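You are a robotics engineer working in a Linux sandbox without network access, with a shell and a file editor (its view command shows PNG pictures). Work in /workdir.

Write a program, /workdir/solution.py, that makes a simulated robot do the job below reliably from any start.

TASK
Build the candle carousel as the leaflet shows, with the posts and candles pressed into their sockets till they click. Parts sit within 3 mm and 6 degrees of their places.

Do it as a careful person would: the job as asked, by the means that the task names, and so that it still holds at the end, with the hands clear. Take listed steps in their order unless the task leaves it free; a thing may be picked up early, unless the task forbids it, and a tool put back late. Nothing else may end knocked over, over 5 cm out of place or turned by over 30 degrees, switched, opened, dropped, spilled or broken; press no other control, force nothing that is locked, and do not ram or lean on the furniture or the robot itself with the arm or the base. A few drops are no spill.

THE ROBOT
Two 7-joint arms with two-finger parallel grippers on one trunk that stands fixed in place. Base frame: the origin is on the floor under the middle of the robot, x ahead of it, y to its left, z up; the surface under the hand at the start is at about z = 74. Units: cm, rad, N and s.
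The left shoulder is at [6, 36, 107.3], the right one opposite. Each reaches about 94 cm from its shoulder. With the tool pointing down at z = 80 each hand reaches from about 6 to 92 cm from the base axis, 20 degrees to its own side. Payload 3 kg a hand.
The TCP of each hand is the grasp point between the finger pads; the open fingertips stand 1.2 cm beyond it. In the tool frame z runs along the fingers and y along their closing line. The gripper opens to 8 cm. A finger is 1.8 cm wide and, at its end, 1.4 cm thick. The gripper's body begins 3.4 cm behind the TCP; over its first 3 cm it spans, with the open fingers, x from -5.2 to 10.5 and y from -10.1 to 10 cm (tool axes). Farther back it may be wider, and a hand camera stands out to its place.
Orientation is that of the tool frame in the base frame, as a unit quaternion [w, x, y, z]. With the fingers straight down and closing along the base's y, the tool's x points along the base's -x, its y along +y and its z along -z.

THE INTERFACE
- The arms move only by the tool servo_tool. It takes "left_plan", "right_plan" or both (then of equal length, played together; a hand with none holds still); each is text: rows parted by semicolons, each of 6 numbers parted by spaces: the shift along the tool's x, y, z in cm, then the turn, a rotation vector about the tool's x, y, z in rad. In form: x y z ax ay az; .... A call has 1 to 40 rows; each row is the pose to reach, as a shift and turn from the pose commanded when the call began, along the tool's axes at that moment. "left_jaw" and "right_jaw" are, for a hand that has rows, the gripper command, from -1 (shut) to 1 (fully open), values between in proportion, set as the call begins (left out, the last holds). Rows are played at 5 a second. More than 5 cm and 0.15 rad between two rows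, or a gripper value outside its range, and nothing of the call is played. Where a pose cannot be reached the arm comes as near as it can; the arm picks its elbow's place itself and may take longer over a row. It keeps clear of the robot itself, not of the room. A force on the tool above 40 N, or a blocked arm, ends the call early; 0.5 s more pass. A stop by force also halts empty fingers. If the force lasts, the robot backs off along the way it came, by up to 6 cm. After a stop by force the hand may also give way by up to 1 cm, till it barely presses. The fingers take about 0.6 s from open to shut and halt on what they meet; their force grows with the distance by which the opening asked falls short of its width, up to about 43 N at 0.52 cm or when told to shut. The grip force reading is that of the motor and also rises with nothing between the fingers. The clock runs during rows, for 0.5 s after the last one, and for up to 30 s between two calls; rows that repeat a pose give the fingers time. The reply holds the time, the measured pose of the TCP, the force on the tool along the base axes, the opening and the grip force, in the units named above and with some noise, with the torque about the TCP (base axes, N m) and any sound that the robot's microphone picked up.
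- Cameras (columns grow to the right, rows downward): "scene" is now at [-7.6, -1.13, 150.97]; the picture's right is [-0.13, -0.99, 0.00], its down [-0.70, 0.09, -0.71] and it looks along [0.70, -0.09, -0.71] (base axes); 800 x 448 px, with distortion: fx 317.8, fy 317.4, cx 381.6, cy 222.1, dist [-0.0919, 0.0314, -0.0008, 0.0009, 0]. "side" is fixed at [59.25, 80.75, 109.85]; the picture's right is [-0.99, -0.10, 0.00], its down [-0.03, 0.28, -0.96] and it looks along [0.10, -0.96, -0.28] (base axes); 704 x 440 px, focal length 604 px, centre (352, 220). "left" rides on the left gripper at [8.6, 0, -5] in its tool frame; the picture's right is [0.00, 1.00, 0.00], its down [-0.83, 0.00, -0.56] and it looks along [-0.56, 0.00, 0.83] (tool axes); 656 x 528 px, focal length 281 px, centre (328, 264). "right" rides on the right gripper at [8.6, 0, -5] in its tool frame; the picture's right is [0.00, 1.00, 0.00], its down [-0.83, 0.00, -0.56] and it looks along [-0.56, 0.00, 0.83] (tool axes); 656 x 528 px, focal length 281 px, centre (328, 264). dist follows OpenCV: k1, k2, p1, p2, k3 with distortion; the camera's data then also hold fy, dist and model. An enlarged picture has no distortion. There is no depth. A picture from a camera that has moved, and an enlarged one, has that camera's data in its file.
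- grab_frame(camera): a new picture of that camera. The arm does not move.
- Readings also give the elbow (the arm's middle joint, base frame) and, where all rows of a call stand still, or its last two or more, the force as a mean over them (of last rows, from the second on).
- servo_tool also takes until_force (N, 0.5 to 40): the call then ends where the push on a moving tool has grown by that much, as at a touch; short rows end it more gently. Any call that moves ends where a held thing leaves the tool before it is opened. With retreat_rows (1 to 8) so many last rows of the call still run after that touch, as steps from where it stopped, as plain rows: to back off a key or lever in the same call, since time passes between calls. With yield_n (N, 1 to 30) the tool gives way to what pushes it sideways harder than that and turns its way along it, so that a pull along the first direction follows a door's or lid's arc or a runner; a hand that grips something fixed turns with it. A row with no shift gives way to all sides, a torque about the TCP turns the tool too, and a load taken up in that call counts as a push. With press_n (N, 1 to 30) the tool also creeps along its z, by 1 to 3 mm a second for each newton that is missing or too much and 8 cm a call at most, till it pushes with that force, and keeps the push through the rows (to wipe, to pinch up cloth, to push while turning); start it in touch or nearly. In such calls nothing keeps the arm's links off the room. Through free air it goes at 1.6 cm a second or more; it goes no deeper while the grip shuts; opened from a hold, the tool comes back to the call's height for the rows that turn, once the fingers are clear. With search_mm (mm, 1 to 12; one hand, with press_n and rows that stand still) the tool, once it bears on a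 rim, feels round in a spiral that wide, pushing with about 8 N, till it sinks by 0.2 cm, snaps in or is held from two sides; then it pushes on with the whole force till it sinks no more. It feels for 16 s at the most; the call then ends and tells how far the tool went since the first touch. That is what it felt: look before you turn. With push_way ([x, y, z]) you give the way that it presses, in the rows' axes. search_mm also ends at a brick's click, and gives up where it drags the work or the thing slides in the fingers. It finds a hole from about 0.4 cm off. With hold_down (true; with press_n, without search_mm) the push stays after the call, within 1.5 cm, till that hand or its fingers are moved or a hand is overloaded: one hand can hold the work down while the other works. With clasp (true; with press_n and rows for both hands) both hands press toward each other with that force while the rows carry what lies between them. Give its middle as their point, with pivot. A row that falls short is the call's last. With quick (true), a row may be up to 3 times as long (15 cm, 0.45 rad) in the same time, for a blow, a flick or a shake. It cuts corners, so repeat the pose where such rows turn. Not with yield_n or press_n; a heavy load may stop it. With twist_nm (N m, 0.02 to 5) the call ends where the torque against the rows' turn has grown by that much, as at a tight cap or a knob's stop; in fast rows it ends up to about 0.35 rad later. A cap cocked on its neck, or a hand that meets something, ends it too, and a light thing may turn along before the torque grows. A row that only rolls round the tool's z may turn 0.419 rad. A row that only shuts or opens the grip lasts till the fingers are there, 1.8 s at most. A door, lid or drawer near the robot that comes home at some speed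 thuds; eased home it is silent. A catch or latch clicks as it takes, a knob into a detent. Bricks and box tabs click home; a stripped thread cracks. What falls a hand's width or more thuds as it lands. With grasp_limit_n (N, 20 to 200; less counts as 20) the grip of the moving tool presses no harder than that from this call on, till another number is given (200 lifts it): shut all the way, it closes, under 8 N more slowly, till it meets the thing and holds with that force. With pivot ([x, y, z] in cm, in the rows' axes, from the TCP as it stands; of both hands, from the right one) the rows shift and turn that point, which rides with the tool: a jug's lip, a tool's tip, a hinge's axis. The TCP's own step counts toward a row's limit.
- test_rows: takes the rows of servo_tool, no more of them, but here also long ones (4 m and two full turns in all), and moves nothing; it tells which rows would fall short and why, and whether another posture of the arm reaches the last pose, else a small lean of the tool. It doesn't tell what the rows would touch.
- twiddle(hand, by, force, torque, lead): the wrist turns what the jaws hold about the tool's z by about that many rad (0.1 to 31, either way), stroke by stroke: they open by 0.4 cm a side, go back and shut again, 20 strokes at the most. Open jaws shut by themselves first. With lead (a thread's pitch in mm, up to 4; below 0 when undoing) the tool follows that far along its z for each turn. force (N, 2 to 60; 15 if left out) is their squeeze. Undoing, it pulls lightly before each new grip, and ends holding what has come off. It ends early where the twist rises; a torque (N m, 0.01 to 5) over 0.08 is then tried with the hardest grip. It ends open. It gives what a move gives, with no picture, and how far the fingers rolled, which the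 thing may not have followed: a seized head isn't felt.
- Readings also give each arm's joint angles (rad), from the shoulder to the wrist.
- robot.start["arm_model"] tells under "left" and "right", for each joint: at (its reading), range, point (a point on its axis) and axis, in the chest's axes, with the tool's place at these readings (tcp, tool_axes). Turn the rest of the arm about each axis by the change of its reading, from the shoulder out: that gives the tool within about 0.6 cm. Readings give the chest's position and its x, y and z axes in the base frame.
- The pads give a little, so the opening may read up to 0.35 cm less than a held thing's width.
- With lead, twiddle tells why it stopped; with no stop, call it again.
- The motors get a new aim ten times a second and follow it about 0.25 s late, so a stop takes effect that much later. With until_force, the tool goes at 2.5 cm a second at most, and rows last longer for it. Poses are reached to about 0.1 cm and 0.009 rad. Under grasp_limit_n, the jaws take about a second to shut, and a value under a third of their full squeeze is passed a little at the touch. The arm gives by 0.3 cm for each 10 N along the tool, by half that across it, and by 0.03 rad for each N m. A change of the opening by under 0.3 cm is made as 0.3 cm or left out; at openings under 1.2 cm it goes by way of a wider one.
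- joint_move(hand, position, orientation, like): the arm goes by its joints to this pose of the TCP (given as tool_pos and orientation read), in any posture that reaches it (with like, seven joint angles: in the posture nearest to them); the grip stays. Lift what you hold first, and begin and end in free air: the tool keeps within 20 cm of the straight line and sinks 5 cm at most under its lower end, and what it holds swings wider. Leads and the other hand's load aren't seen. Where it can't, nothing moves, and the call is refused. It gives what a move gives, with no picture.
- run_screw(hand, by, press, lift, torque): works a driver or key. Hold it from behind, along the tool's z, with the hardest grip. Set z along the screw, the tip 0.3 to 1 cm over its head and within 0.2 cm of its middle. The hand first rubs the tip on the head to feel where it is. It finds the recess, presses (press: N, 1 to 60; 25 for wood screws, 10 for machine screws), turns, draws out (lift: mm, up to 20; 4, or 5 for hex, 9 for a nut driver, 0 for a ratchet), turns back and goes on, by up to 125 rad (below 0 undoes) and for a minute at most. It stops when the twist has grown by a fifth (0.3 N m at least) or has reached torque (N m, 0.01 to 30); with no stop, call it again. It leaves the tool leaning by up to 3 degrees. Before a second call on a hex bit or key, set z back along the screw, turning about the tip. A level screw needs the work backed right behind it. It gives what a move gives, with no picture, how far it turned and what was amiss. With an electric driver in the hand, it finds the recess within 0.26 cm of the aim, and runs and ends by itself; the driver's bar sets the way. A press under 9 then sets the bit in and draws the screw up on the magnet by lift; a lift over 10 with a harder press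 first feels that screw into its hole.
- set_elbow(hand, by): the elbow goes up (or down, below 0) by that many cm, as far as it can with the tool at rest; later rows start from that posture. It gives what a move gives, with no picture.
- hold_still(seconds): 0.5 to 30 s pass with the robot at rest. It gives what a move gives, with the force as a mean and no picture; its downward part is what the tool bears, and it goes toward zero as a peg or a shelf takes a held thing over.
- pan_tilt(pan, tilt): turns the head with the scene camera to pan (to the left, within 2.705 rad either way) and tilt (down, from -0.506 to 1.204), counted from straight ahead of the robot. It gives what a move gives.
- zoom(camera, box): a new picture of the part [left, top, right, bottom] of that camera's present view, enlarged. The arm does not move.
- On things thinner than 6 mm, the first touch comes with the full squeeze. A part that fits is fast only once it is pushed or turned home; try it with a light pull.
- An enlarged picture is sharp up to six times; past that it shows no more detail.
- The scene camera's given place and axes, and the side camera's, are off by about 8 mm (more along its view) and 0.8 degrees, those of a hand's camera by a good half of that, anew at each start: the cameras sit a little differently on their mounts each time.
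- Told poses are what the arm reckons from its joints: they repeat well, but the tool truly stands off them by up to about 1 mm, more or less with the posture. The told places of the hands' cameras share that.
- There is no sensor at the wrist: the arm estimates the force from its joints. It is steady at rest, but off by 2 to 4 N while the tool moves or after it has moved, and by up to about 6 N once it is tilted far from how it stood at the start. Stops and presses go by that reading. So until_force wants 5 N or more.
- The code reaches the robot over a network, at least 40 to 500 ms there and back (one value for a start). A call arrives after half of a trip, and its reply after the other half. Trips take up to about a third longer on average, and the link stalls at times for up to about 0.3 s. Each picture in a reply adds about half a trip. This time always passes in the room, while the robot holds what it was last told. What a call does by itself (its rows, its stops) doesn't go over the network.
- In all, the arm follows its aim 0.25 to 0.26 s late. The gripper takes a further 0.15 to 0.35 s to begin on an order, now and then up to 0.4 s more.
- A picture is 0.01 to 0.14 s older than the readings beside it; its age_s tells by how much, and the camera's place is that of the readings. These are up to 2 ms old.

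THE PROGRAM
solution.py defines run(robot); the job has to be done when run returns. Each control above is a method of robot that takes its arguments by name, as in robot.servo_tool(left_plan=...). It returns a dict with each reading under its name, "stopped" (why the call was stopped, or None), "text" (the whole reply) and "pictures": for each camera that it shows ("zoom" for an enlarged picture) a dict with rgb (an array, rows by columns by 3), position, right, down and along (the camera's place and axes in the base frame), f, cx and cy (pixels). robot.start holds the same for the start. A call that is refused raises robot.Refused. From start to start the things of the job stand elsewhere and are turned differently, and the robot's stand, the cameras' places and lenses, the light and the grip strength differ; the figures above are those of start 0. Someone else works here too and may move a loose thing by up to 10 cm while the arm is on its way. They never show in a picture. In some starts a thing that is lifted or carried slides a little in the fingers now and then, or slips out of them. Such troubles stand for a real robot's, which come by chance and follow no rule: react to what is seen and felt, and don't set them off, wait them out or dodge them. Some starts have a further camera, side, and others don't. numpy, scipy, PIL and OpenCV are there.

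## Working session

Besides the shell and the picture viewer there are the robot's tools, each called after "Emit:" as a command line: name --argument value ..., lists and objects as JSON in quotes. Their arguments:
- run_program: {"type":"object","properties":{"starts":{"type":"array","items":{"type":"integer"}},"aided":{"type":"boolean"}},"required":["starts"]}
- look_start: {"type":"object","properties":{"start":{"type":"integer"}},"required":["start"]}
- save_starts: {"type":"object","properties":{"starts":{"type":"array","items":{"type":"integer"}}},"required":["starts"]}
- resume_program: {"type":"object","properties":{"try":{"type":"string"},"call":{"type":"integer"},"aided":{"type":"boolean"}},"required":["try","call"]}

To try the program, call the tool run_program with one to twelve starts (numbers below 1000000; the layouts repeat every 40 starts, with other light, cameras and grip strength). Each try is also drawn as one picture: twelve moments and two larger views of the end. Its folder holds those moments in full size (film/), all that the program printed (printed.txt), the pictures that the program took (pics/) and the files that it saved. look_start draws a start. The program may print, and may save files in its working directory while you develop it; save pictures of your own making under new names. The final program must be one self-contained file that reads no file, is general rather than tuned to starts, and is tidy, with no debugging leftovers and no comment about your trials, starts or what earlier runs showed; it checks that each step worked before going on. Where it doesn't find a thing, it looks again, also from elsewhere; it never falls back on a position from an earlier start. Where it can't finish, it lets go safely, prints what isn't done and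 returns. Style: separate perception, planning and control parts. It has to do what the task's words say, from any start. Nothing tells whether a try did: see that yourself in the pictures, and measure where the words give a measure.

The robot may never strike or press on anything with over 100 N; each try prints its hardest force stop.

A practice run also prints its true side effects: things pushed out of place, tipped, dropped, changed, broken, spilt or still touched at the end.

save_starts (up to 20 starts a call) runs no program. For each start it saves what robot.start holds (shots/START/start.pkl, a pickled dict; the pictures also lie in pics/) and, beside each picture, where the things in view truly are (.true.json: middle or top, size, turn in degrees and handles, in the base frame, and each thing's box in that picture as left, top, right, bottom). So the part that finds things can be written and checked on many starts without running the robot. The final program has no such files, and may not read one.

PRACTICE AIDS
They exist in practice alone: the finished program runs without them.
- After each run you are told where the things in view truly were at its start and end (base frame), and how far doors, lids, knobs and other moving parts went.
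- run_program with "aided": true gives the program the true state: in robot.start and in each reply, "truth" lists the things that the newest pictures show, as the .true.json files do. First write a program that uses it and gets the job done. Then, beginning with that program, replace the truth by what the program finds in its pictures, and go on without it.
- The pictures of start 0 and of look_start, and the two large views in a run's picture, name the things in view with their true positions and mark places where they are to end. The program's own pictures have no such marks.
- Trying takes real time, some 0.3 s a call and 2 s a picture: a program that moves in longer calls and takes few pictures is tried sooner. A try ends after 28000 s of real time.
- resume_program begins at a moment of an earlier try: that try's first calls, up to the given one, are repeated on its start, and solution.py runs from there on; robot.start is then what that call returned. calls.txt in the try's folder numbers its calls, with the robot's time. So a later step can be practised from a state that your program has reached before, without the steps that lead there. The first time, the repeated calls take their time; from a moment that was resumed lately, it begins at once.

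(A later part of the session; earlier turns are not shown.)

```bash
cd /workdir; wc -l dev/src/* solution.py; cat dev/mk.sh; cat dev/src/a_geom.py dev/src/b_solids.py
```

```text
    92 dev/src/a_geom.py
   215 dev/src/b_solids.py
   152 dev/src/c_parts.py
   328 dev/src/d_vision.py
   158 dev/src/e_world.py
    91 dev/src/f_kin.py
   262 dev/src/g_plan.py
   149 dev/src/h_control.py
   297 dev/src/j_job.py
    66 dev/src/z_debug.py
  1810 solution.py
  3620 total
#!/bin/bash
cd /workdir/dev/src
cat a_geom.py b_solids.py c_parts.py d_vision.py e_world.py f_kin.py g_plan.py h_control.py j_job.py > /workdir/solution.py
[ "$1" = final ] || cat z_debug.py >> /workdir/solution.py
python3 -m py_compile /workdir/solution.py && wc -l /workdir/solution.py
"""Builds the candle carousel as its leaflet shows.

The file has five parts: geometry, the shapes of the things, perception, planning and control,
followed by the job itself. Lengths are in cm, angles in rad, poses are 4 x 4 matrices.
"""
import functools
import itertools
import math

import cv2
import numpy as np
from scipy.spatial import ConvexHull, cKDTree
from scipy.spatial.distance import cdist
from scipy.spatial.transform import Rotation

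# ======================================================================================
# Geometry
# ======================================================================================

DEG = math.pi / 180
EX, EY, EZ = np.eye(3)


def unit(v):
    v = np.asarray(v, float)
    return v / np.maximum(np.linalg.norm(v, axis=-1, keepdims=True), 1e-12)


def wrap(angle, period=2 * math.pi):
    return (angle + period / 2) % period - period / 2


def rot(vector):
    """Rotation matrix of a rotation vector."""
    return cv2.Rodrigues(np.asarray(vector, float))[0]


def rotvec(matrix):
    return Rotation.from_matrix(matrix[:3, :3]).as_rotvec()


def swing(a, b):
    """The smallest rotation vector that turns direction a into direction b."""
    axis = np.cross(a, b)
    return unit(axis) * math.atan2(np.linalg.norm(axis), np.dot(a, b))


def pose(position=(0, 0, 0), rotation=None):
    result = np.eye(4)
    result[:3, 3] = position
    if rotation is not None:
        result[:3, :3] = rotation
    return result


def flat(x, y, z, yaw=0.0):
    """An upright pose."""
    return pose((x, y, z), rot(EZ * yaw))


def inv(frame):
    return pose(-frame[:3, :3].T @ frame[:3, 3], frame[:3, :3].T)


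def apply(frame, points):
    return np.asarray(points, float) @ frame[:3, :3].T + frame[:3, 3]


def shifted(frame, shift):
    return pose(frame[:3, 3] + shift, frame[:3, :3])


def turned(frame, vector, about):
    """The frame after a turn by a rotation vector about a point."""
    matrix = rot(vector)
    return pose(about + matrix @ (frame[:3, 3] - about), matrix @ frame[:3, :3])


def yaw_of(frame):
    return math.atan2(frame[1, 0] - frame[0, 1], frame[0, 0] + frame[1, 1])


def lean_of(frame):
    """Angle between the frame's z and the vertical."""
    return math.acos(np.clip(frame[2, 2], -1, 1))


def tool_axes(heading, tilt=0.0):
    """Fingers down, tipped by tilt toward heading; the hand's camera looks toward heading."""
    return rot(EZ * heading) @ rot(-EY * tilt) @ np.diag([-1.0, 1.0, -1.0])


# ======================================================================================
# Shapes
# ======================================================================================

class Edges:
    """Sample points on edges, with their tangents and the normals of the two faces that meet."""

    def __init__(self, point, tangent, normal_a, normal_b, colour):
        count = len(point)
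        self.point = np.reshape(point, (-1, 3))
        self.tangent, self.normal_a, self.normal_b = (
            np.broadcast_to(v, (count, 3)) for v in (tangent, normal_a, normal_b))
        self.colour = np.broadcast_to(colour, count)

    def fields(self):
        return self.point, self.tangent, self.normal_a, self.normal_b, self.colour

    def take(self, which):
        return Edges(*(field[which] for field in self.fields()))

    def moved(self, frame):
        turn = frame[:3, :3].T
        return Edges(apply(frame, self.point), self.tangent @ turn, self.normal_a @ turn,
                     self.normal_b @ turn, self.colour)

    @staticmethod
    def join(many):
        many = [NO_EDGES, *many]
        return Edges(*(np.concatenate(field) for field in zip(*(e.fields() for e in many))))


NO_EDGES = Edges(np.zeros((0, 3)), EX, EX, EX, 0)
SAMPLE_STEP = 0.15


def spread(length, step=SAMPLE_STEP, most=40):
    """Evenly spread fractions of a length, clear of its two ends."""
    count = int(np.clip(length / step, 1, most))
    return (np.arange(count) + 0.5) / count


def line_edge(start, end, normal_a, normal_b, colour):
    start, end = np.asarray(start, float), np.asarray(end, float)
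    along = spread(np.linalg.norm(end - start))[:, None]
    return Edges(start + along * (end - start), unit(end - start), normal_a, normal_b, colour)


def circle_edge(centre, radius, normal_a, normal_b, colour):
    """A level circle; each normal is given as (radial, vertical)."""
    angle = 2 * math.pi * spread(max(2 * math.pi * radius, 2.4), most=90)
    radial = np.c_[np.cos(angle), np.sin(angle), 0 * angle]
    return Edges(centre + radius * radial, np.cross(EZ, radial),
                 normal_a[0] * radial + normal_a[1] * EZ,
                 normal_b[0] * radial + normal_b[1] * EZ, colour)


class Lathe:
    """A turned solid. Its profile runs in (radius, height) from its foot up and over its top."""
    CELL = 0.02

    def __init__(self, profile, colour, at=(0, 0)):
        self.profile = np.array(profile, float)
        self.colour = colour
        self.at = np.array([*at, 0.0])
        run = np.diff(self.profile, axis=0)
        self.normals = unit(np.c_[run[:, 1], -run[:, 0]])
        radius, low, high = self.profile[:, 0].max(), *np.sort(self.profile[:, 1])[[0, -1]]
        self.bounds = self.at + [[-radius, -radius, low], [radius, radius, high]]
        cells = np.round((self.profile - [0, low]) / self.CELL).astype(np.int32)
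        self.mask = np.zeros(cells.max(0)[::-1] + 2, np.uint8)
        cv2.fillPoly(self.mask, [cells], 1)
        self.corners = Edges.join(
            circle_edge(self.at + z * EZ, r, a, b, colour)
            for (r, z), a, b in zip(self.profile[1:], self.normals, self.normals[1:])
            if a[0] * b[1] - a[1] * b[0] > 0.1 and r > 0.1)

    def contains(self, points):
        local = points - self.at
        column = np.round(np.hypot(local[:, 0], local[:, 1]) / self.CELL).astype(int)
        row = np.round((local[:, 2] - self.bounds[0, 2]) / self.CELL).astype(int)
        return self.mask[np.clip(row, -1, len(self.mask) - 1),
                         np.minimum(column, self.mask.shape[1] - 1)] > 0

    def edges(self, eye):
        """The corners, and the lines where the curved faces turn away from the eye."""
        found = [self.corners]
        x, y, height = eye - self.at
        for start, end, (out, up) in zip(self.profile, self.profile[1:], self.normals):
            if out < 0.05:
                continue
            cosine = (start[0] - up * (height - start[1]) / out) / max(math.hypot(x, y), 1e-6)
            if abs(cosine) < 1:
                for angle in math.atan2(y, x) + math.acos(cosine) * np.array([-1, 1]):
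                    radial = np.array([math.cos(angle), math.sin(angle), 0])
                    normal = out * radial + up * EZ
                    ends = [self.at + r * radial + z * EZ for r, z in (start, end)]
                    found.append(line_edge(*ends, normal, normal, self.colour))
        return Edges.join(found)

    def surface(self, step):
        points = []
        for start, end in zip(self.profile, self.profile[1:]):
            for share in np.r_[0, spread(np.linalg.norm(end - start), step)]:
                r, z = start + share * (end - start)
                angle = 2 * math.pi * spread(2 * math.pi * r, min(step, r + 0.01), most=90)
                points.append(self.at + np.c_[r * np.cos(angle), r * np.sin(angle), z + 0 * angle])
        return np.concatenate(points)


class Block:
    """A convex solid, given by its corners."""

    def __init__(self, corners, colour):
        corners = np.array(corners, float)
        hull = ConvexHull(corners)
        self.colour = colour
        self.triangles = corners[hull.simplices]
        self.planes = np.unique(hull.equations.round(6), axis=0)
        self.bounds = np.array([corners.min(0), corners.max(0)])
        normals = hull.equations[:, :3]
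        self.corners = Edges.join(
            line_edge(*corners[np.delete(hull.simplices[face], side)], normals[face],
                      normals[other], colour)
            for face, others in enumerate(hull.neighbors) for side, other in enumerate(others)
            if face < other and normals[face] @ normals[other] < 0.995)

    @staticmethod
    def box(xs, ys, zs, colour):
        return Block(list(itertools.product(xs, ys, zs)), colour)

    def distance(self, points):
        """A lower bound of each point's distance from the solid, below zero inside it."""
        return (points @ self.planes[:, :3].T + self.planes[:, 3]).max(-1)

    def contains(self, points):
        return self.distance(points) < 0

    def edges(self, eye):
        return self.corners

    def surface(self, step):
        points = []
        for a, b, c in self.triangles:
            count = math.ceil(max(np.linalg.norm(b - a), np.linalg.norm(c - a)) / step)
            i, j = np.triu_indices(count + 1)
            points.append(a + np.outer(i, b - a) / count + np.outer(count - j, c - a) / count)
        return np.concatenate(points)


class Shape:
    """Solids, the rims of holes in them, and solids that take up room but give no usable edges."""

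    def __init__(self, solids, rims=(), plain=(), step=0.4):
        self.drawn = list(solids)
        self.solids = [*solids, *plain]
        self.rims = Edges.join(rims)
        surfaces = [solid.surface(step) for solid in self.solids]
        points = np.concatenate(surfaces)
        colours = np.repeat([solid.colour for solid in self.solids], [len(s) for s in surfaces])
        kept = np.unique(np.floor(points / step), axis=0, return_index=True)[1]
        self.cloud, self.colours = points[kept], colours[kept]
        low = np.min([s.bounds[0] for s in self.solids], axis=0)
        high = np.max([s.bounds[1] for s in self.solids], axis=0)
        self.bounds = np.array([low, high])
        self.middle = (low + high) / 2
        self.radius = np.linalg.norm(high - low) / 2

    def edges(self, eye):
        return Edges.join([self.rims, *(solid.edges(eye) for solid in self.drawn)])

    def hides(self, points, eye):
        """Which of the points lie behind the shape as seen from the eye."""
        hidden = np.zeros(len(points), bool)
        length = np.linalg.norm(eye - points, axis=1)
        way = (eye - points) / length[:, None]
        way[np.abs(way) < 1e-9] = 1e-9
        for solid in self.solids:
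            low, high = (solid.bounds[:, None] - points) / way
            enter = np.maximum(np.minimum(low, high).max(1), 0.12)
            leave = np.minimum(np.maximum(low, high).min(1), length)
            rays = np.flatnonzero((enter < leave) & ~hidden)
            if len(rays):
                along = enter[rays, None] + np.outer(leave[rays] - enter[rays], spread(2.4))
                probes = points[rays, None] + along[..., None] * way[rays, None]
                hidden[rays] = solid.contains(probes.reshape(-1, 3)).reshape(len(rays), -1).any(1)
        return hidden


class Thing:
    """A shape at a pose in the base frame."""

    def __init__(self, shape, at):
        self.shape, self.at = shape, at

    def point(self, *local):
        return apply(self.at, local)

    @property
    def middle(self):
        return apply(self.at, self.shape.middle)

    @property
    def cloud(self):
        return apply(self.at, self.shape.cloud)

    def hides(self, points, eye):
        way = unit(points - eye)
        offset = self.middle - eye
        hidden = np.linalg.norm(np.cross(way, offset), axis=1) < self.shape.radius
        if hidden.any():
            back = inv(self.at)
            hidden[hidden] = self.shape.hides(apply(back, points[hidden]), apply(back, eye))
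        return hidden
```

```bash
cd /workdir; cat dev/src/c_parts.py dev/src/d_vision.py
```

```text
# ======================================================================================
# The kit and the hand
# ======================================================================================

WOOD, WALNUT, BRASS, RED, GREEN, BLACK, GREY = range(7)
TABLE = 74.0
WORK_AREA = (54, 94), (-58, 58)    # what the arms can reach of the table, in x and y
SIGNS = (-1, 1)
SIXTHS = np.arange(6) * 60 * DEG


def cup(outer, lip, bore, low, high, colour, at):
    """A socket with a chamfered mouth."""
    return Lathe([(bore, low), (outer, low), (outer, high), (lip, high),
                  (bore, high - lip + bore), (bore, low)], colour, at)


def square_rim(frame, half, colour):
    sides = [frame @ flat(0, 0, 0, quarter * 90 * DEG) for quarter in range(4)]
    return Edges.join(line_edge((half, -half, 0), (half, half, 0), EZ, -EX, colour).moved(side)
                      for side in sides)


POST_PLACES = [(7.6 * x, 0) for x in SIGNS]
CANDLE_PLACES = [(5.0 * x, 7.3 * y) for x in SIGNS for y in SIGNS]
TREE_PLACES = [(0, 3.7 * y) for y in SIGNS]
VANE_PLACES = [flat(0, 0, 17.0, angle) @ flat(2.2, 0, 0) for angle in SIXTHS]
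SHOULDER = 13.5         # of a post, above its foot
SOCKET_FLOOR = 1.98     # above the base's foot
PIN_COLLAR = 2.45
SPINDLE_FOOT = 1.3      # above the turntable's foot
BLADE = [(3.0, 0.8), (8.35, 2.11), (8.85, 2.04), (9.17, 1.75), (9.68, 0.12)]

BASE_SHAPE = Shape(
    [Lathe([(0, 0), (10.68, 0), (10.78, 0.1), (10.78, 1.85), (10.63, 1.98), (0, 1.98)], WALNUT),
     Lathe([(0, 1.98), (1.4, 1.98), (1.4, 2.45), (0.29, 2.45), (0.29, 3.3), (0.15, 3.55),
            (0, 3.55)], BRASS),
     *(cup(1.21, 0.85, 0.71, 1.98, 3.35, WOOD, at) for at in POST_PLACES),
     *(cup(0.95, 0.75, 0.63, 1.98, 3.35, BRASS, at) for at in CANDLE_PLACES)], step=0.5)
TURNTABLE_SHAPE = Shape(
    [Lathe([(0, 0), (5.4, 0), (5.4, 0.7), (0, 0.7)], WOOD),
     Lathe([(0.27, 0.7), (1.1, 0.7), (1.1, 3.0), (0.79, 3.0), (0.27, 2.4), (0.27, 0.7)], WOOD),
     *(cup(1.35, 1.12, 1.05, 0.7, 1.15, RED, at) for at in TREE_PLACES)])
TREE_SHAPE = Shape(
    [Lathe([(0, 0), (0.97, 0), (0.97, 1.7), (0, 1.7)], WALNUT),
     Lathe([(0, 1.7), (1.58, 1.7), (1.58, 2.34), (0.88, 3.12), (1.235, 3.12), (1.235, 3.72),
            (0.65, 4.42), (0.885, 4.42), (0.885, 5.0), (0.2, 6.15), (0, 6.15)], GREEN)], step=0.3)
POST_SHAPE = Shape(
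    [Lathe([(0, 0), (0.59, 0), (0.69, 0.08), (0.69, SHOULDER), (0.39, SHOULDER), (0.39, 14.85),
            (0.18, 15.2), (0, 15.2)], WOOD)], step=0.3)
CANDLE_SHAPE = Shape(
    [Lathe([(0, 0), (0.5, 0), (0.59, 0.05), (0.59, 6.15), (0.16, 7.0), (0, 7.0)], RED)],
    plain=[Lathe([(0, 7.0), (0.06, 7.0), (0.06, 7.7), (0, 7.7)], GREY)], step=0.3)
CROSSBAR_SHAPE = Shape(
    [Block.box((-9.2, 9.2), (-1.1, 1.1), (0, 1.2), RED)],
    [circle_edge(np.array([x, 0, z]), radius, (0, up), (-1, 0), RED)
     for x, radius in ((-7.6, 0.45), (0, 0.28), (7.6, 0.45)) for z, up in ((0, -1), (1.2, 1))])
SPINDLE_SHAPE = Shape(
    [Lathe([(0, 0), (0.06, 0), (0.225, 0.35), (0.225, 15.2), (0, 15.2)], BRASS),
     Lathe([(0, 15.2), (3.09, 15.2), (3.09, 17.0), (0, 17.0)], WOOD),
     Lathe([(0, 17.0), (0.68, 17.0), (0.68, 18.55), (0.3, 19.1), (0, 19.1)], RED)],
    [square_rim(place, 0.315, WOOD) for place in VANE_PLACES], step=0.3)
VANE_SHAPE = Shape(
    [Block([(x * half, y * half, z) for half, z in ((0.297, 0), (0.297, -1.04), (0.2, -1.19))
            for x in SIGNS for y in SIGNS], WOOD),
     Block.box((-0.48, 3.6), (-0.49, 0.49), (0, 1.1), WOOD),
     Block([rot(0.56 * EX) @ (x, y * half, 0.1 * z) + 0.55 * EZ
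            for x, half in BLADE for y in SIGNS for z in SIGNS], WOOD)], step=0.3)


class Kind:
    """What is known of all parts of one kind. A part's z is up when it sits in its place.

    folds: how often it looks the same in a full turn about its z; 0 for a round part
    grip, width: the point that the fingers take, and the width there
    flats: whether they must close along the part's y
    pitches: how far the tool may be tipped for it, in degrees, the best first
    entry: how far above its place it first meets what takes it
    window: the radius round its foot that has to be seen to line it up
    clicks: whether it has to be pressed home"""

    def __init__(self, name, shape, folds, grip, width, pitches, entry, window=3.0, flats=False,
                 clicks=False):
        self.name, self.shape, self.folds = name, shape, folds
        self.grip, self.width, self.flats = np.array(grip, float), width, flats
        self.pitches = np.array(pitches) * DEG
        self.entry, self.window, self.clicks = entry, window, clicks
        self.period = 2 * math.pi / folds if folds else 0.0

    def alone(self, at):
        return [Thing(self.shape, at)]


BASE = Kind("base", BASE_SHAPE, 2, (7.6, 0, 3.5), 2.4, (0, 12), 0)
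TURNTABLE = Kind("turntable", TURNTABLE_SHAPE, 2, (0, 0, 2.6), 2.2, (0, 12), 1.15, 9.5)
TREE = Kind("tree", TREE_SHAPE, 0, (0, 0, 4.1), 2.47, (0, 10, 20, 30), 0.45, 4.0)
POST = Kind("post", POST_SHAPE, 0, (0, 0, 12.4), 1.38, (25, 32, 15, 0), 1.35, clicks=True)
CANDLE = Kind("candle", CANDLE_SHAPE, 0, (0, 0, 4.9), 1.18, (12, 20, 0), 1.35, clicks=True)
CROSSBAR = Kind("crossbar", CROSSBAR_SHAPE, 2, (0, 0, 1.45), 2.2, (0, 10), 1.7, 9.0, flats=True)
SPINDLE = Kind("spindle", SPINDLE_SHAPE, 6, (0, 0, 18.55), 1.36, (28, 33, 15, 0), 13.1)
VANE = Kind("vane", VANE_SHAPE, 1, (2.1, 0, 1.05), 0.98, (0, 10, -10), 1.2, 3.8, flats=True)


class Rack:
    """A wooden block that holds parts ready; slots are pairs of a kind and a pose."""

    def __init__(self, name, size, slots):
        length, width, height = size
        self.name, self.slots = name, slots
        self.shape = Shape([Block.box((-length / 2, length / 2), (-width / 2, width / 2),
                                      (0, height), WOOD)], step=0.6)

    def filled(self, at):
        return [Thing(self.shape, at), *(Thing(kind.shape, at @ slot) for kind, slot in self.slots)]


RACKS = [
    Rack("candle rack", (21.0, 3.6, 2.9),
         [(CANDLE, flat(x, 0, 0.8)) for x in (-8.25, -2.75, 2.75, 8.25)]),
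    Rack("post rack", (17.0, 4.0, 4.9),
         [(POST, flat(6.2, 0, 0.8)), (POST, flat(0.8, 0, 0.8)), (SPINDLE, flat(-6.1, 0, 0.75))]),
    Rack("vane rack", (26.0, 2.2, 3.55),
         [(VANE, flat(4.4 * i - 11, 0, 3.58, (90 if i % 2 else -90) * DEG)
           @ pose(rotation=rot(3.5 * DEG * EY))) for i in range(6)]),
]

OPEN = 8.0


@functools.lru_cache(maxsize=None)
def hand_shape(gap, camera=True):
    """The room that a hand takes at this opening, in its tool frame."""
    def taper(*sections):
        return Block([(x * half, y, z) for half, ys, z in sections for x in SIGNS for y in ys], GREY)

    solids = [taper((1.4, (-10.1, 10.1), -3.4), (2.1, (-10.1, 10.1), -5),
                    (2.9, (-10.1, 10.1), -9.8)),
              Block.box((-5.2, -2), (-1.4, 1.4), (-9, -4.1), GREY),
              Block.box((-4.8, 4.8), (-4.8, 4.8), (-26, -9.8), GREY)]
    if camera:
        solids.append(Block.box((2, 10.5), (-2.3, 2.3), (-9, -3.8), GREY))
    for side in SIGNS:
        def across(inner, outer):
            return side * (gap / 2 + inner), side * (gap / 2 + outer)

        solids += [taper((0.6, across(0, 1.4), 1.25), (0.9, across(0, 1.4), 0.95),
                         (0.9, across(0, 1.4), -0.5)),
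                   taper((0.9, across(0.7, 1.5), -0.5), (1.05, across(1.2, 2.7), -2.3),
                         (1.05, across(1.2, 2.7), -3.4))]
    return Shape([], plain=solids, step=2.0)


# ======================================================================================
# Perception
# ======================================================================================

def ramp(value, low, high):
    return np.clip((value - low) / (high - low), 0, 1)


def likeness(rgb):
    """For white-balanced pixels, how much each looks like each of the colours, from 0 to 1."""
    logs = np.log(np.maximum(rgb, 0) + 4)
    red, blue = logs[..., 0] - logs[..., 1], logs[..., 2] - logs[..., 1]
    warm = ramp(red, 0.0, 0.1) * ramp(-red, -0.65, -0.5)
    walnut = ramp(red + 0.45 * blue, 0.11, 0.18) * ramp(-rgb[..., 1], -125, -100)
    like = {
        WOOD: warm * ramp(-blue, 0.13, 0.23) * (1 - walnut) * ramp(blue, -1.0, -0.75),
        WALNUT: warm * ramp(red, 0.12, 0.2) * walnut,
        BRASS: warm * ramp(-blue, 0.4, 0.65),
        RED: ramp(red, 0.45, 0.7),
        GREEN: ramp(-red, 0.12, 0.28) * ramp(-blue, 0.0, 0.15),
        BLACK: ramp(-rgb.max(-1), -100, -75),
        GREY: ramp(-np.hypot(red, blue), -0.2, -0.12),
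    }
    return np.stack([like[colour] for colour in sorted(like)], -1).astype(np.float32)


class View:
    """An undistorted, white-balanced picture and the pose of its camera."""

    def __init__(self, picture, fix=np.eye(4), white=128.0, blockers=()):
        self.blockers = list(blockers)    # the hands, as they stood when it was taken
        axes = np.c_[picture["right"], picture["down"], picture["along"]]
        self.at = pose(picture["position"], Rotation.from_matrix(axes).as_matrix()) @ fix
        self.focal = float(picture["f"])
        self.centre = np.array([picture["cx"], picture["cy"]]) - 0.5
        self.rgb = (picture["rgb"] * (128 / np.asarray(white))).astype(np.float32)
        self.size = np.array(self.rgb.shape[1::-1])
        self._maps = {}

    @property
    def eye(self):
        return self.at[:3, 3]

    def project(self, points):
        """Pixel coordinates and depths."""
        local = (points - self.eye) @ self.at[:3, :3]
        depth = np.maximum(local[..., 2], 0.1)
        return self.centre + self.focal * local[..., :2] / depth[..., None], depth

    def shows(self, pixels, margin=0):
        return ((pixels >= margin) & (pixels <= self.size - 1 - margin)).all(-1)

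    def merit(self, points):
        """How well the view shows these points: whole, large and clear of its own fingers."""
        pixels, depth = self.project(points)
        slope = np.abs(pixels - self.centre) / self.focal
        fingers = (pixels[:, 1] > self.centre[1] + 0.3 * self.focal) & (slope[:, 0] > 0.3)
        return np.mean(self.shows(pixels) & ~fingers) ** 4 * np.mean(self.focal / depth) ** 0.5

    def window(self, centre, radius):
        """The box of the picture's own proportions that shows this radius round the centre."""
        pixel, depth = self.project(np.asarray(centre, float))
        half = self.size / 2 * np.clip(2 * self.focal * radius / depth / self.size[1], 1 / 6, 1)
        pixel = np.clip(pixel, half, self.size - half)
        return [float(value) for value in (*(pixel - half), *(pixel + half))]

    def sample(self, pixels):
        """Colours at a two-dimensional array of pixel coordinates."""
        return cv2.remap(self.rgb, pixels.astype(np.float32), None, cv2.INTER_LINEAR,
                         borderMode=cv2.BORDER_REPLICATE)

    def like(self, pixels, colour, blur):
        """How much the picture, blurred by so many pixels, shows the colour at the pixels."""
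        level = max(0, round(2 * math.log2(max(blur, 0.7) / 0.7)))
        if level not in self._maps:
            maps = likeness(cv2.GaussianBlur(self.rgb, (0, 0), 0.6))
            maps = cv2.GaussianBlur(maps, (0, 0), 0.7 * 2 ** (level / 2))
            self._maps[level] = np.pad(maps, ((0, 1), (0, 1), (0, 0)))
        cell = np.clip(np.round(pixels), -1, self.size).astype(int)
        return self._maps[level][cell[..., 1], cell[..., 0], colour]


def table_colour(view):
    """The colour of the bare table, which fills most of the work area in the view."""
    pixels = view.project(grid(*WORK_AREA, 0.7) + TABLE * EZ)[0]
    colours = view.sample(pixels[view.shows(pixels)][None])[0]
    middle = np.median(colours, axis=0)
    for spread_of_table in (0.3, 0.2, 0.12):
        ratio = np.log((colours + 1) / middle)
        near = np.abs(ratio - 0.6 * ratio.mean(1, keepdims=True)).max(1) < spread_of_table
        middle = np.median(colours[near], axis=0)
    return middle


def some(indices, most):
    """At most so many of the indices, evenly spread."""
    return indices[np.linspace(0, len(indices) - 1, min(most, len(indices))).astype(int)]


def visible_edges(view, thing, blockers=(), most=450):
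    """The thing's edges that the view shows, and which of them are outlines rather than creases."""
    edges = thing.shape.edges(apply(inv(thing.at), view.eye)).moved(thing.at)
    way = unit(view.eye - edges.point)
    facing = np.sort([(way * edges.normal_a).sum(1), (way * edges.normal_b).sum(1)], axis=0)
    outline = facing[0] < 0.02
    sharp = (edges.normal_a * edges.normal_b).sum(1) < 0.75
    usable = (facing[1] > -0.02) & (outline | sharp)
    usable &= np.abs((way * edges.tangent).sum(1)) < 0.97
    chosen = some(np.flatnonzero(usable & view.shows(view.project(edges.point)[0], 4)), most)
    lifted = edges.point + 0.06 * unit(edges.normal_a + edges.normal_b)
    for blocker in dict.fromkeys([thing, *blockers, *view.blockers]):
        chosen = chosen[~blocker.hides(lifted[chosen], view.eye)]
    return edges.take(chosen), outline[chosen]


def across_edges(view, edges):
    """Unit vectors square to each edge and to the line of sight, pointing off the solid."""
    across = unit(np.cross(edges.tangent, view.eye - edges.point))
    outward = (across * (edges.normal_a + edges.normal_b)).sum(1)
    return across * np.where(outward < 0, -1, 1)[:, None]


class Template:
    """Points that a view should show in the colours of some things, and points beside the things
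    that it should not."""

    def __init__(self, view, things, margin, blockers=()):
        self.view = view
        self.blur = 0.6 * margin * view.focal / view.project(things[0].middle)[1]
        points, colours, sides = [], [], []
        most = 400 // len(things)
        for thing in things:
            edges, outline = visible_edges(view, thing, [*things, *blockers], most)
            points.append((edges.point + margin * across_edges(view, edges))[outline])
            colours.append(edges.colour[outline])
            sides.append(np.full(outline.sum(), -1))
            own = thing.shape.colours
            chosen = np.concatenate([some(np.flatnonzero(own == colour), most // 2)
                                     for colour in set(own) - {GREY}])
            cloud = thing.cloud
            for blocker in (*things, *blockers, *view.blockers):
                chosen = chosen[~blocker.hides(cloud[chosen], view.eye)]
            points.append(cloud[chosen])
            colours.append(own[chosen])
            sides.append(np.ones(len(chosen), int))
        self.points, self.colours, sides = map(np.concatenate, (points, colours, sides))
        group = 2 * self.colours + (sides > 0)
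        self.weights = sides / np.maximum(np.bincount(group)[group], 12) / max(len(set(self.colours)), 1)

    def scores(self, shifts):
        """From -1 to 1, how well the picture shows the things at each of these shifts."""
        pixels = self.view.project(self.points + np.asarray(shifts)[:, None])[0]
        return self.view.like(pixels, self.colours, self.blur) @ self.weights


def grid(xs, ys, step):
    """Level shifts that cover these ranges."""
    steps = [np.linspace(low, high, round((high - low) / step) + 1) for low, high in (xs, ys)]
    return np.array([(x, y, 0.0) for x in steps[0] for y in steps[1]])


def best_match(views, build, poses, shifts, margin, blockers=()):
    """The score and the pose of the best match among the poses, each tried at all the shifts.

    build(pose) gives the things to look for."""
    scores = np.array([np.mean([Template(view, build(at), margin, blockers).scores(shifts)
                                for view in views], axis=0) for at in poses])
    which, shift = np.unravel_index(scores.argmax(), scores.shape)
    return scores.max(), shifted(poses[which], shifts[shift])


def apart(matches, count, distance):
    """The best few of these scored poses that are not at the same place."""
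    chosen = []
    for score, at in sorted(matches, key=lambda match: -match[0]):
        if len(chosen) < count and all(math.dist(at[:3, 3], other[:3, 3]) > distance
                                       for _, other in chosen):
            chosen.append((score, at))
    return chosen


def scan(view, shape, rest, period, area, count):
    """The likeliest places in an area of the table for a shape that lies as rest does, turned
    about the vertical. It looks the same after a turn by period; 0 stands for any turn."""
    sample = Thing(shape, rest)
    radius = np.linalg.norm(sample.cloud[:, :2], axis=1).max()
    yaws = np.arange(0, period, min(1.6 / radius, 0.5)) if period else [0.0]
    places = grid(*area, 1.0)
    pixels, depth = view.project(places + sample.middle[2] * EZ)
    blur = np.median(view.focal / depth) * 0.6
    places = places[view.like(pixels, np.bincount(shape.colours).argmax(), blur) > 0.1]
    matches = []
    cells = np.floor(places / 18)
    for cell in np.unique(cells, axis=0):
        inside = places[(cells == cell).all(1)]
        middle = inside.mean(0)
        for yaw in yaws:
            at = flat(*middle, yaw) @ rest
            scores = Template(view, [Thing(shape, at)], 0.8).scores(inside - middle)
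            matches += [(scores[i], shifted(at, inside[i] - middle)) for i in scores.argsort()[-12:]]
    return [at for _, at in apart(matches, count, 3)]


def confirm(views, build, at, margin, turns=(-0.06, 0, 0.06)):
    """The score and the pose of the best match near a pose, in the views that show it best."""
    cloud = build(at)[0].cloud[::20]
    ranked = sorted(views, key=lambda view: -view.merit(cloud))[:4]
    shifts = grid((-1.2, 1.2), (-1.2, 1.2), 0.4)
    return best_match(ranked, build, [turned(at, turn * EZ, at[:3, 3]) for turn in turns], shifts,
                      margin)


class Freedom:
    """Six unknowns of a fit: a shift and a turn that move things or views together.

    Each rider comes with the frame that the unknowns are counted in. The sigmas tell how far
    each unknown is expected to be from zero."""

    def __init__(self, sigmas, *riders):
        self.sigmas = np.maximum(sigmas, 1e-5)
        self.riders = {rider: inv(rider.at) @ frame for rider, frame in riders}
        self.total = np.eye(4)

    @property
    def value(self):
        return np.r_[self.total[:3, 3], rotvec(self.total)]

    def step(self, change):
        motion = pose(change[:3], rot(change[3:]))
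        self.total = self.total @ motion
        for rider, offset in self.riders.items():
            rider.at = rider.at @ offset @ motion @ inv(offset)

    def effect(self, rider, points, gradient):
        """How the unknowns change the measurements that have these gradients at these points."""
        if rider not in self.riders:
            return np.zeros((len(points), 6))
        frame = rider.at @ self.riders[rider]
        moment = np.cross(points - frame[:3, 3], gradient)
        return np.hstack([gradient @ frame[:3, :3], moment @ frame[:3, :3]])


class EdgeSearch:
    """The colour steps found along short lines across the edges of one thing in one view."""

    def __init__(self, view, thing, blockers, reach):
        self.view, self.thing = view, thing
        edges, self.outline = visible_edges(view, thing, blockers)
        self.count = len(edges.point)
        if not self.count:
            return
        self.points = edges.point
        self.pixels, depth = view.project(edges.point)
        self.scale = float(np.median(view.focal / depth))
        along = unit(view.project(edges.point + 0.01 * edges.tangent)[0] - self.pixels)
        self.across = along[:, ::-1] * [1, -1]
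        outward = view.project(edges.point + 0.01 * across_edges(view, edges))[0] - self.pixels
        self.across *= np.where((outward * self.across).sum(1) < 0, -1, 1)[:, None]
        inward = -((self.pixels - view.centre) * self.across).sum(1) / view.focal
        self.gradient = (np.c_[self.across, inward] @ view.at[:3, :3].T
                         * (view.focal / depth)[:, None])
        self.noise = math.hypot(0.45, 0.012 * self.scale)
        self._find_steps(along, edges.colour, int(np.clip(reach * self.scale, 4, 70)))

    def _find_steps(self, along, colour, reach):
        offsets = np.arange(-reach - 3, reach + 4)
        lines = self.pixels[:, None] + offsets[:, None] * self.across[:, None]
        profile = sum(self.view.sample(lines + 1.3 * k * along[:, None]) for k in (-1, 0, 1)) / 3
        profile = cv2.GaussianBlur(profile, (5, 1), 0.8)
        slope = np.gradient(profile, axis=1)
        level = cv2.blur(profile.mean(2), (7, 1)) + 20
        strength = np.hypot(slope.mean(2), 2.5 * slope.std(2)) / level
        before, middle, after = strength[:, 2:-4], strength[:, 3:-3], strength[:, 4:-2]
        like = likeness(profile)
        like[..., [WOOD, WALNUT, BRASS]] += 0.5 * like[..., [WOOD, WALNUT, BRASS]].max(-1)[..., None]
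        like = np.minimum(like[np.arange(self.count), :, colour], 1)
        inside, outside = like[:, :-6], like[:, 6:]
        fitting = np.where(self.outline[:, None], (0.1 + 0.9 * inside) * (1 - 0.6 * outside),
                           0.1 + 0.4 * np.maximum(inside, outside))
        peak = (middle > before) & (middle >= after) & self.view.shows(lines[:, 3:-3], 2)
        self.weights = peak * fitting * middle ** 2 / (middle ** 2 + 0.035 ** 2)
        bend = np.minimum(before + after - 2 * middle, -1e-9)
        self.places = offsets[3:-3] + np.clip(0.5 * (before - after) / bend, -0.5, 0.5)

    def pull(self, expected, width):
        """Where the steps near the expected offsets lie, and how sure each of them is."""
        near = self.weights * np.exp(-0.5 * ((self.places - expected[:, None]) / width) ** 2)
        total = near.sum(1) + 1e-9
        return (near * self.places).sum(1) / total, total ** 2 / (total ** 2 + 0.12 ** 2)

    def support(self):
        """The share of the outline that has a step right where it should."""
        if not self.count or not self.outline.any():
            return 0.0
        return float(self.pull(np.zeros(self.count), 2 * self.noise)[1][self.outline].mean())


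def fit_edges(views, things, freedoms, blockers=(), reach=0.5):
    """Moves the freedoms' riders till the things' edges lie on the pictures' colour steps.

    Returns the searches of the last round."""
    prior = np.concatenate([freedom.sigmas for freedom in freedoms]) ** -2
    for span in (reach, max(reach / 2.5, 0.1), 0.1, 0):
        searches = [EdgeSearch(view, thing, [*things, *blockers], span)
                    for view in views for thing in things]
        searches = [search for search in searches if search.count >= 6]
        if not span or not searches:
            break
        jacobians = [np.hstack([f.effect(s.thing, s.points, s.gradient)
                                - f.effect(s.view, s.points, s.gradient) for f in freedoms])
                     for s in searches]
        so_far = np.concatenate([freedom.value for freedom in freedoms])
        change = np.zeros(len(prior))
        for share in np.repeat(0.5 * 0.62 ** np.arange(5), 2):
            normal, right = np.diag(prior), -prior * so_far
            for search, jacobian in zip(searches, jacobians):
                width = max(share * span * search.scale, 1.6 * search.noise)
                target, sure = search.pull(jacobian @ change, width)
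                weight = sure * min(1, 40 / search.count) / (search.noise ** 2 + (width / 4) ** 2)
                normal += jacobian.T @ (weight[:, None] * jacobian)
                right += jacobian.T @ (weight * target)
            change = np.linalg.solve(normal, right)
        for freedom, part in zip(freedoms, change.reshape(-1, 6)):
            freedom.step(part)
    return searches
```

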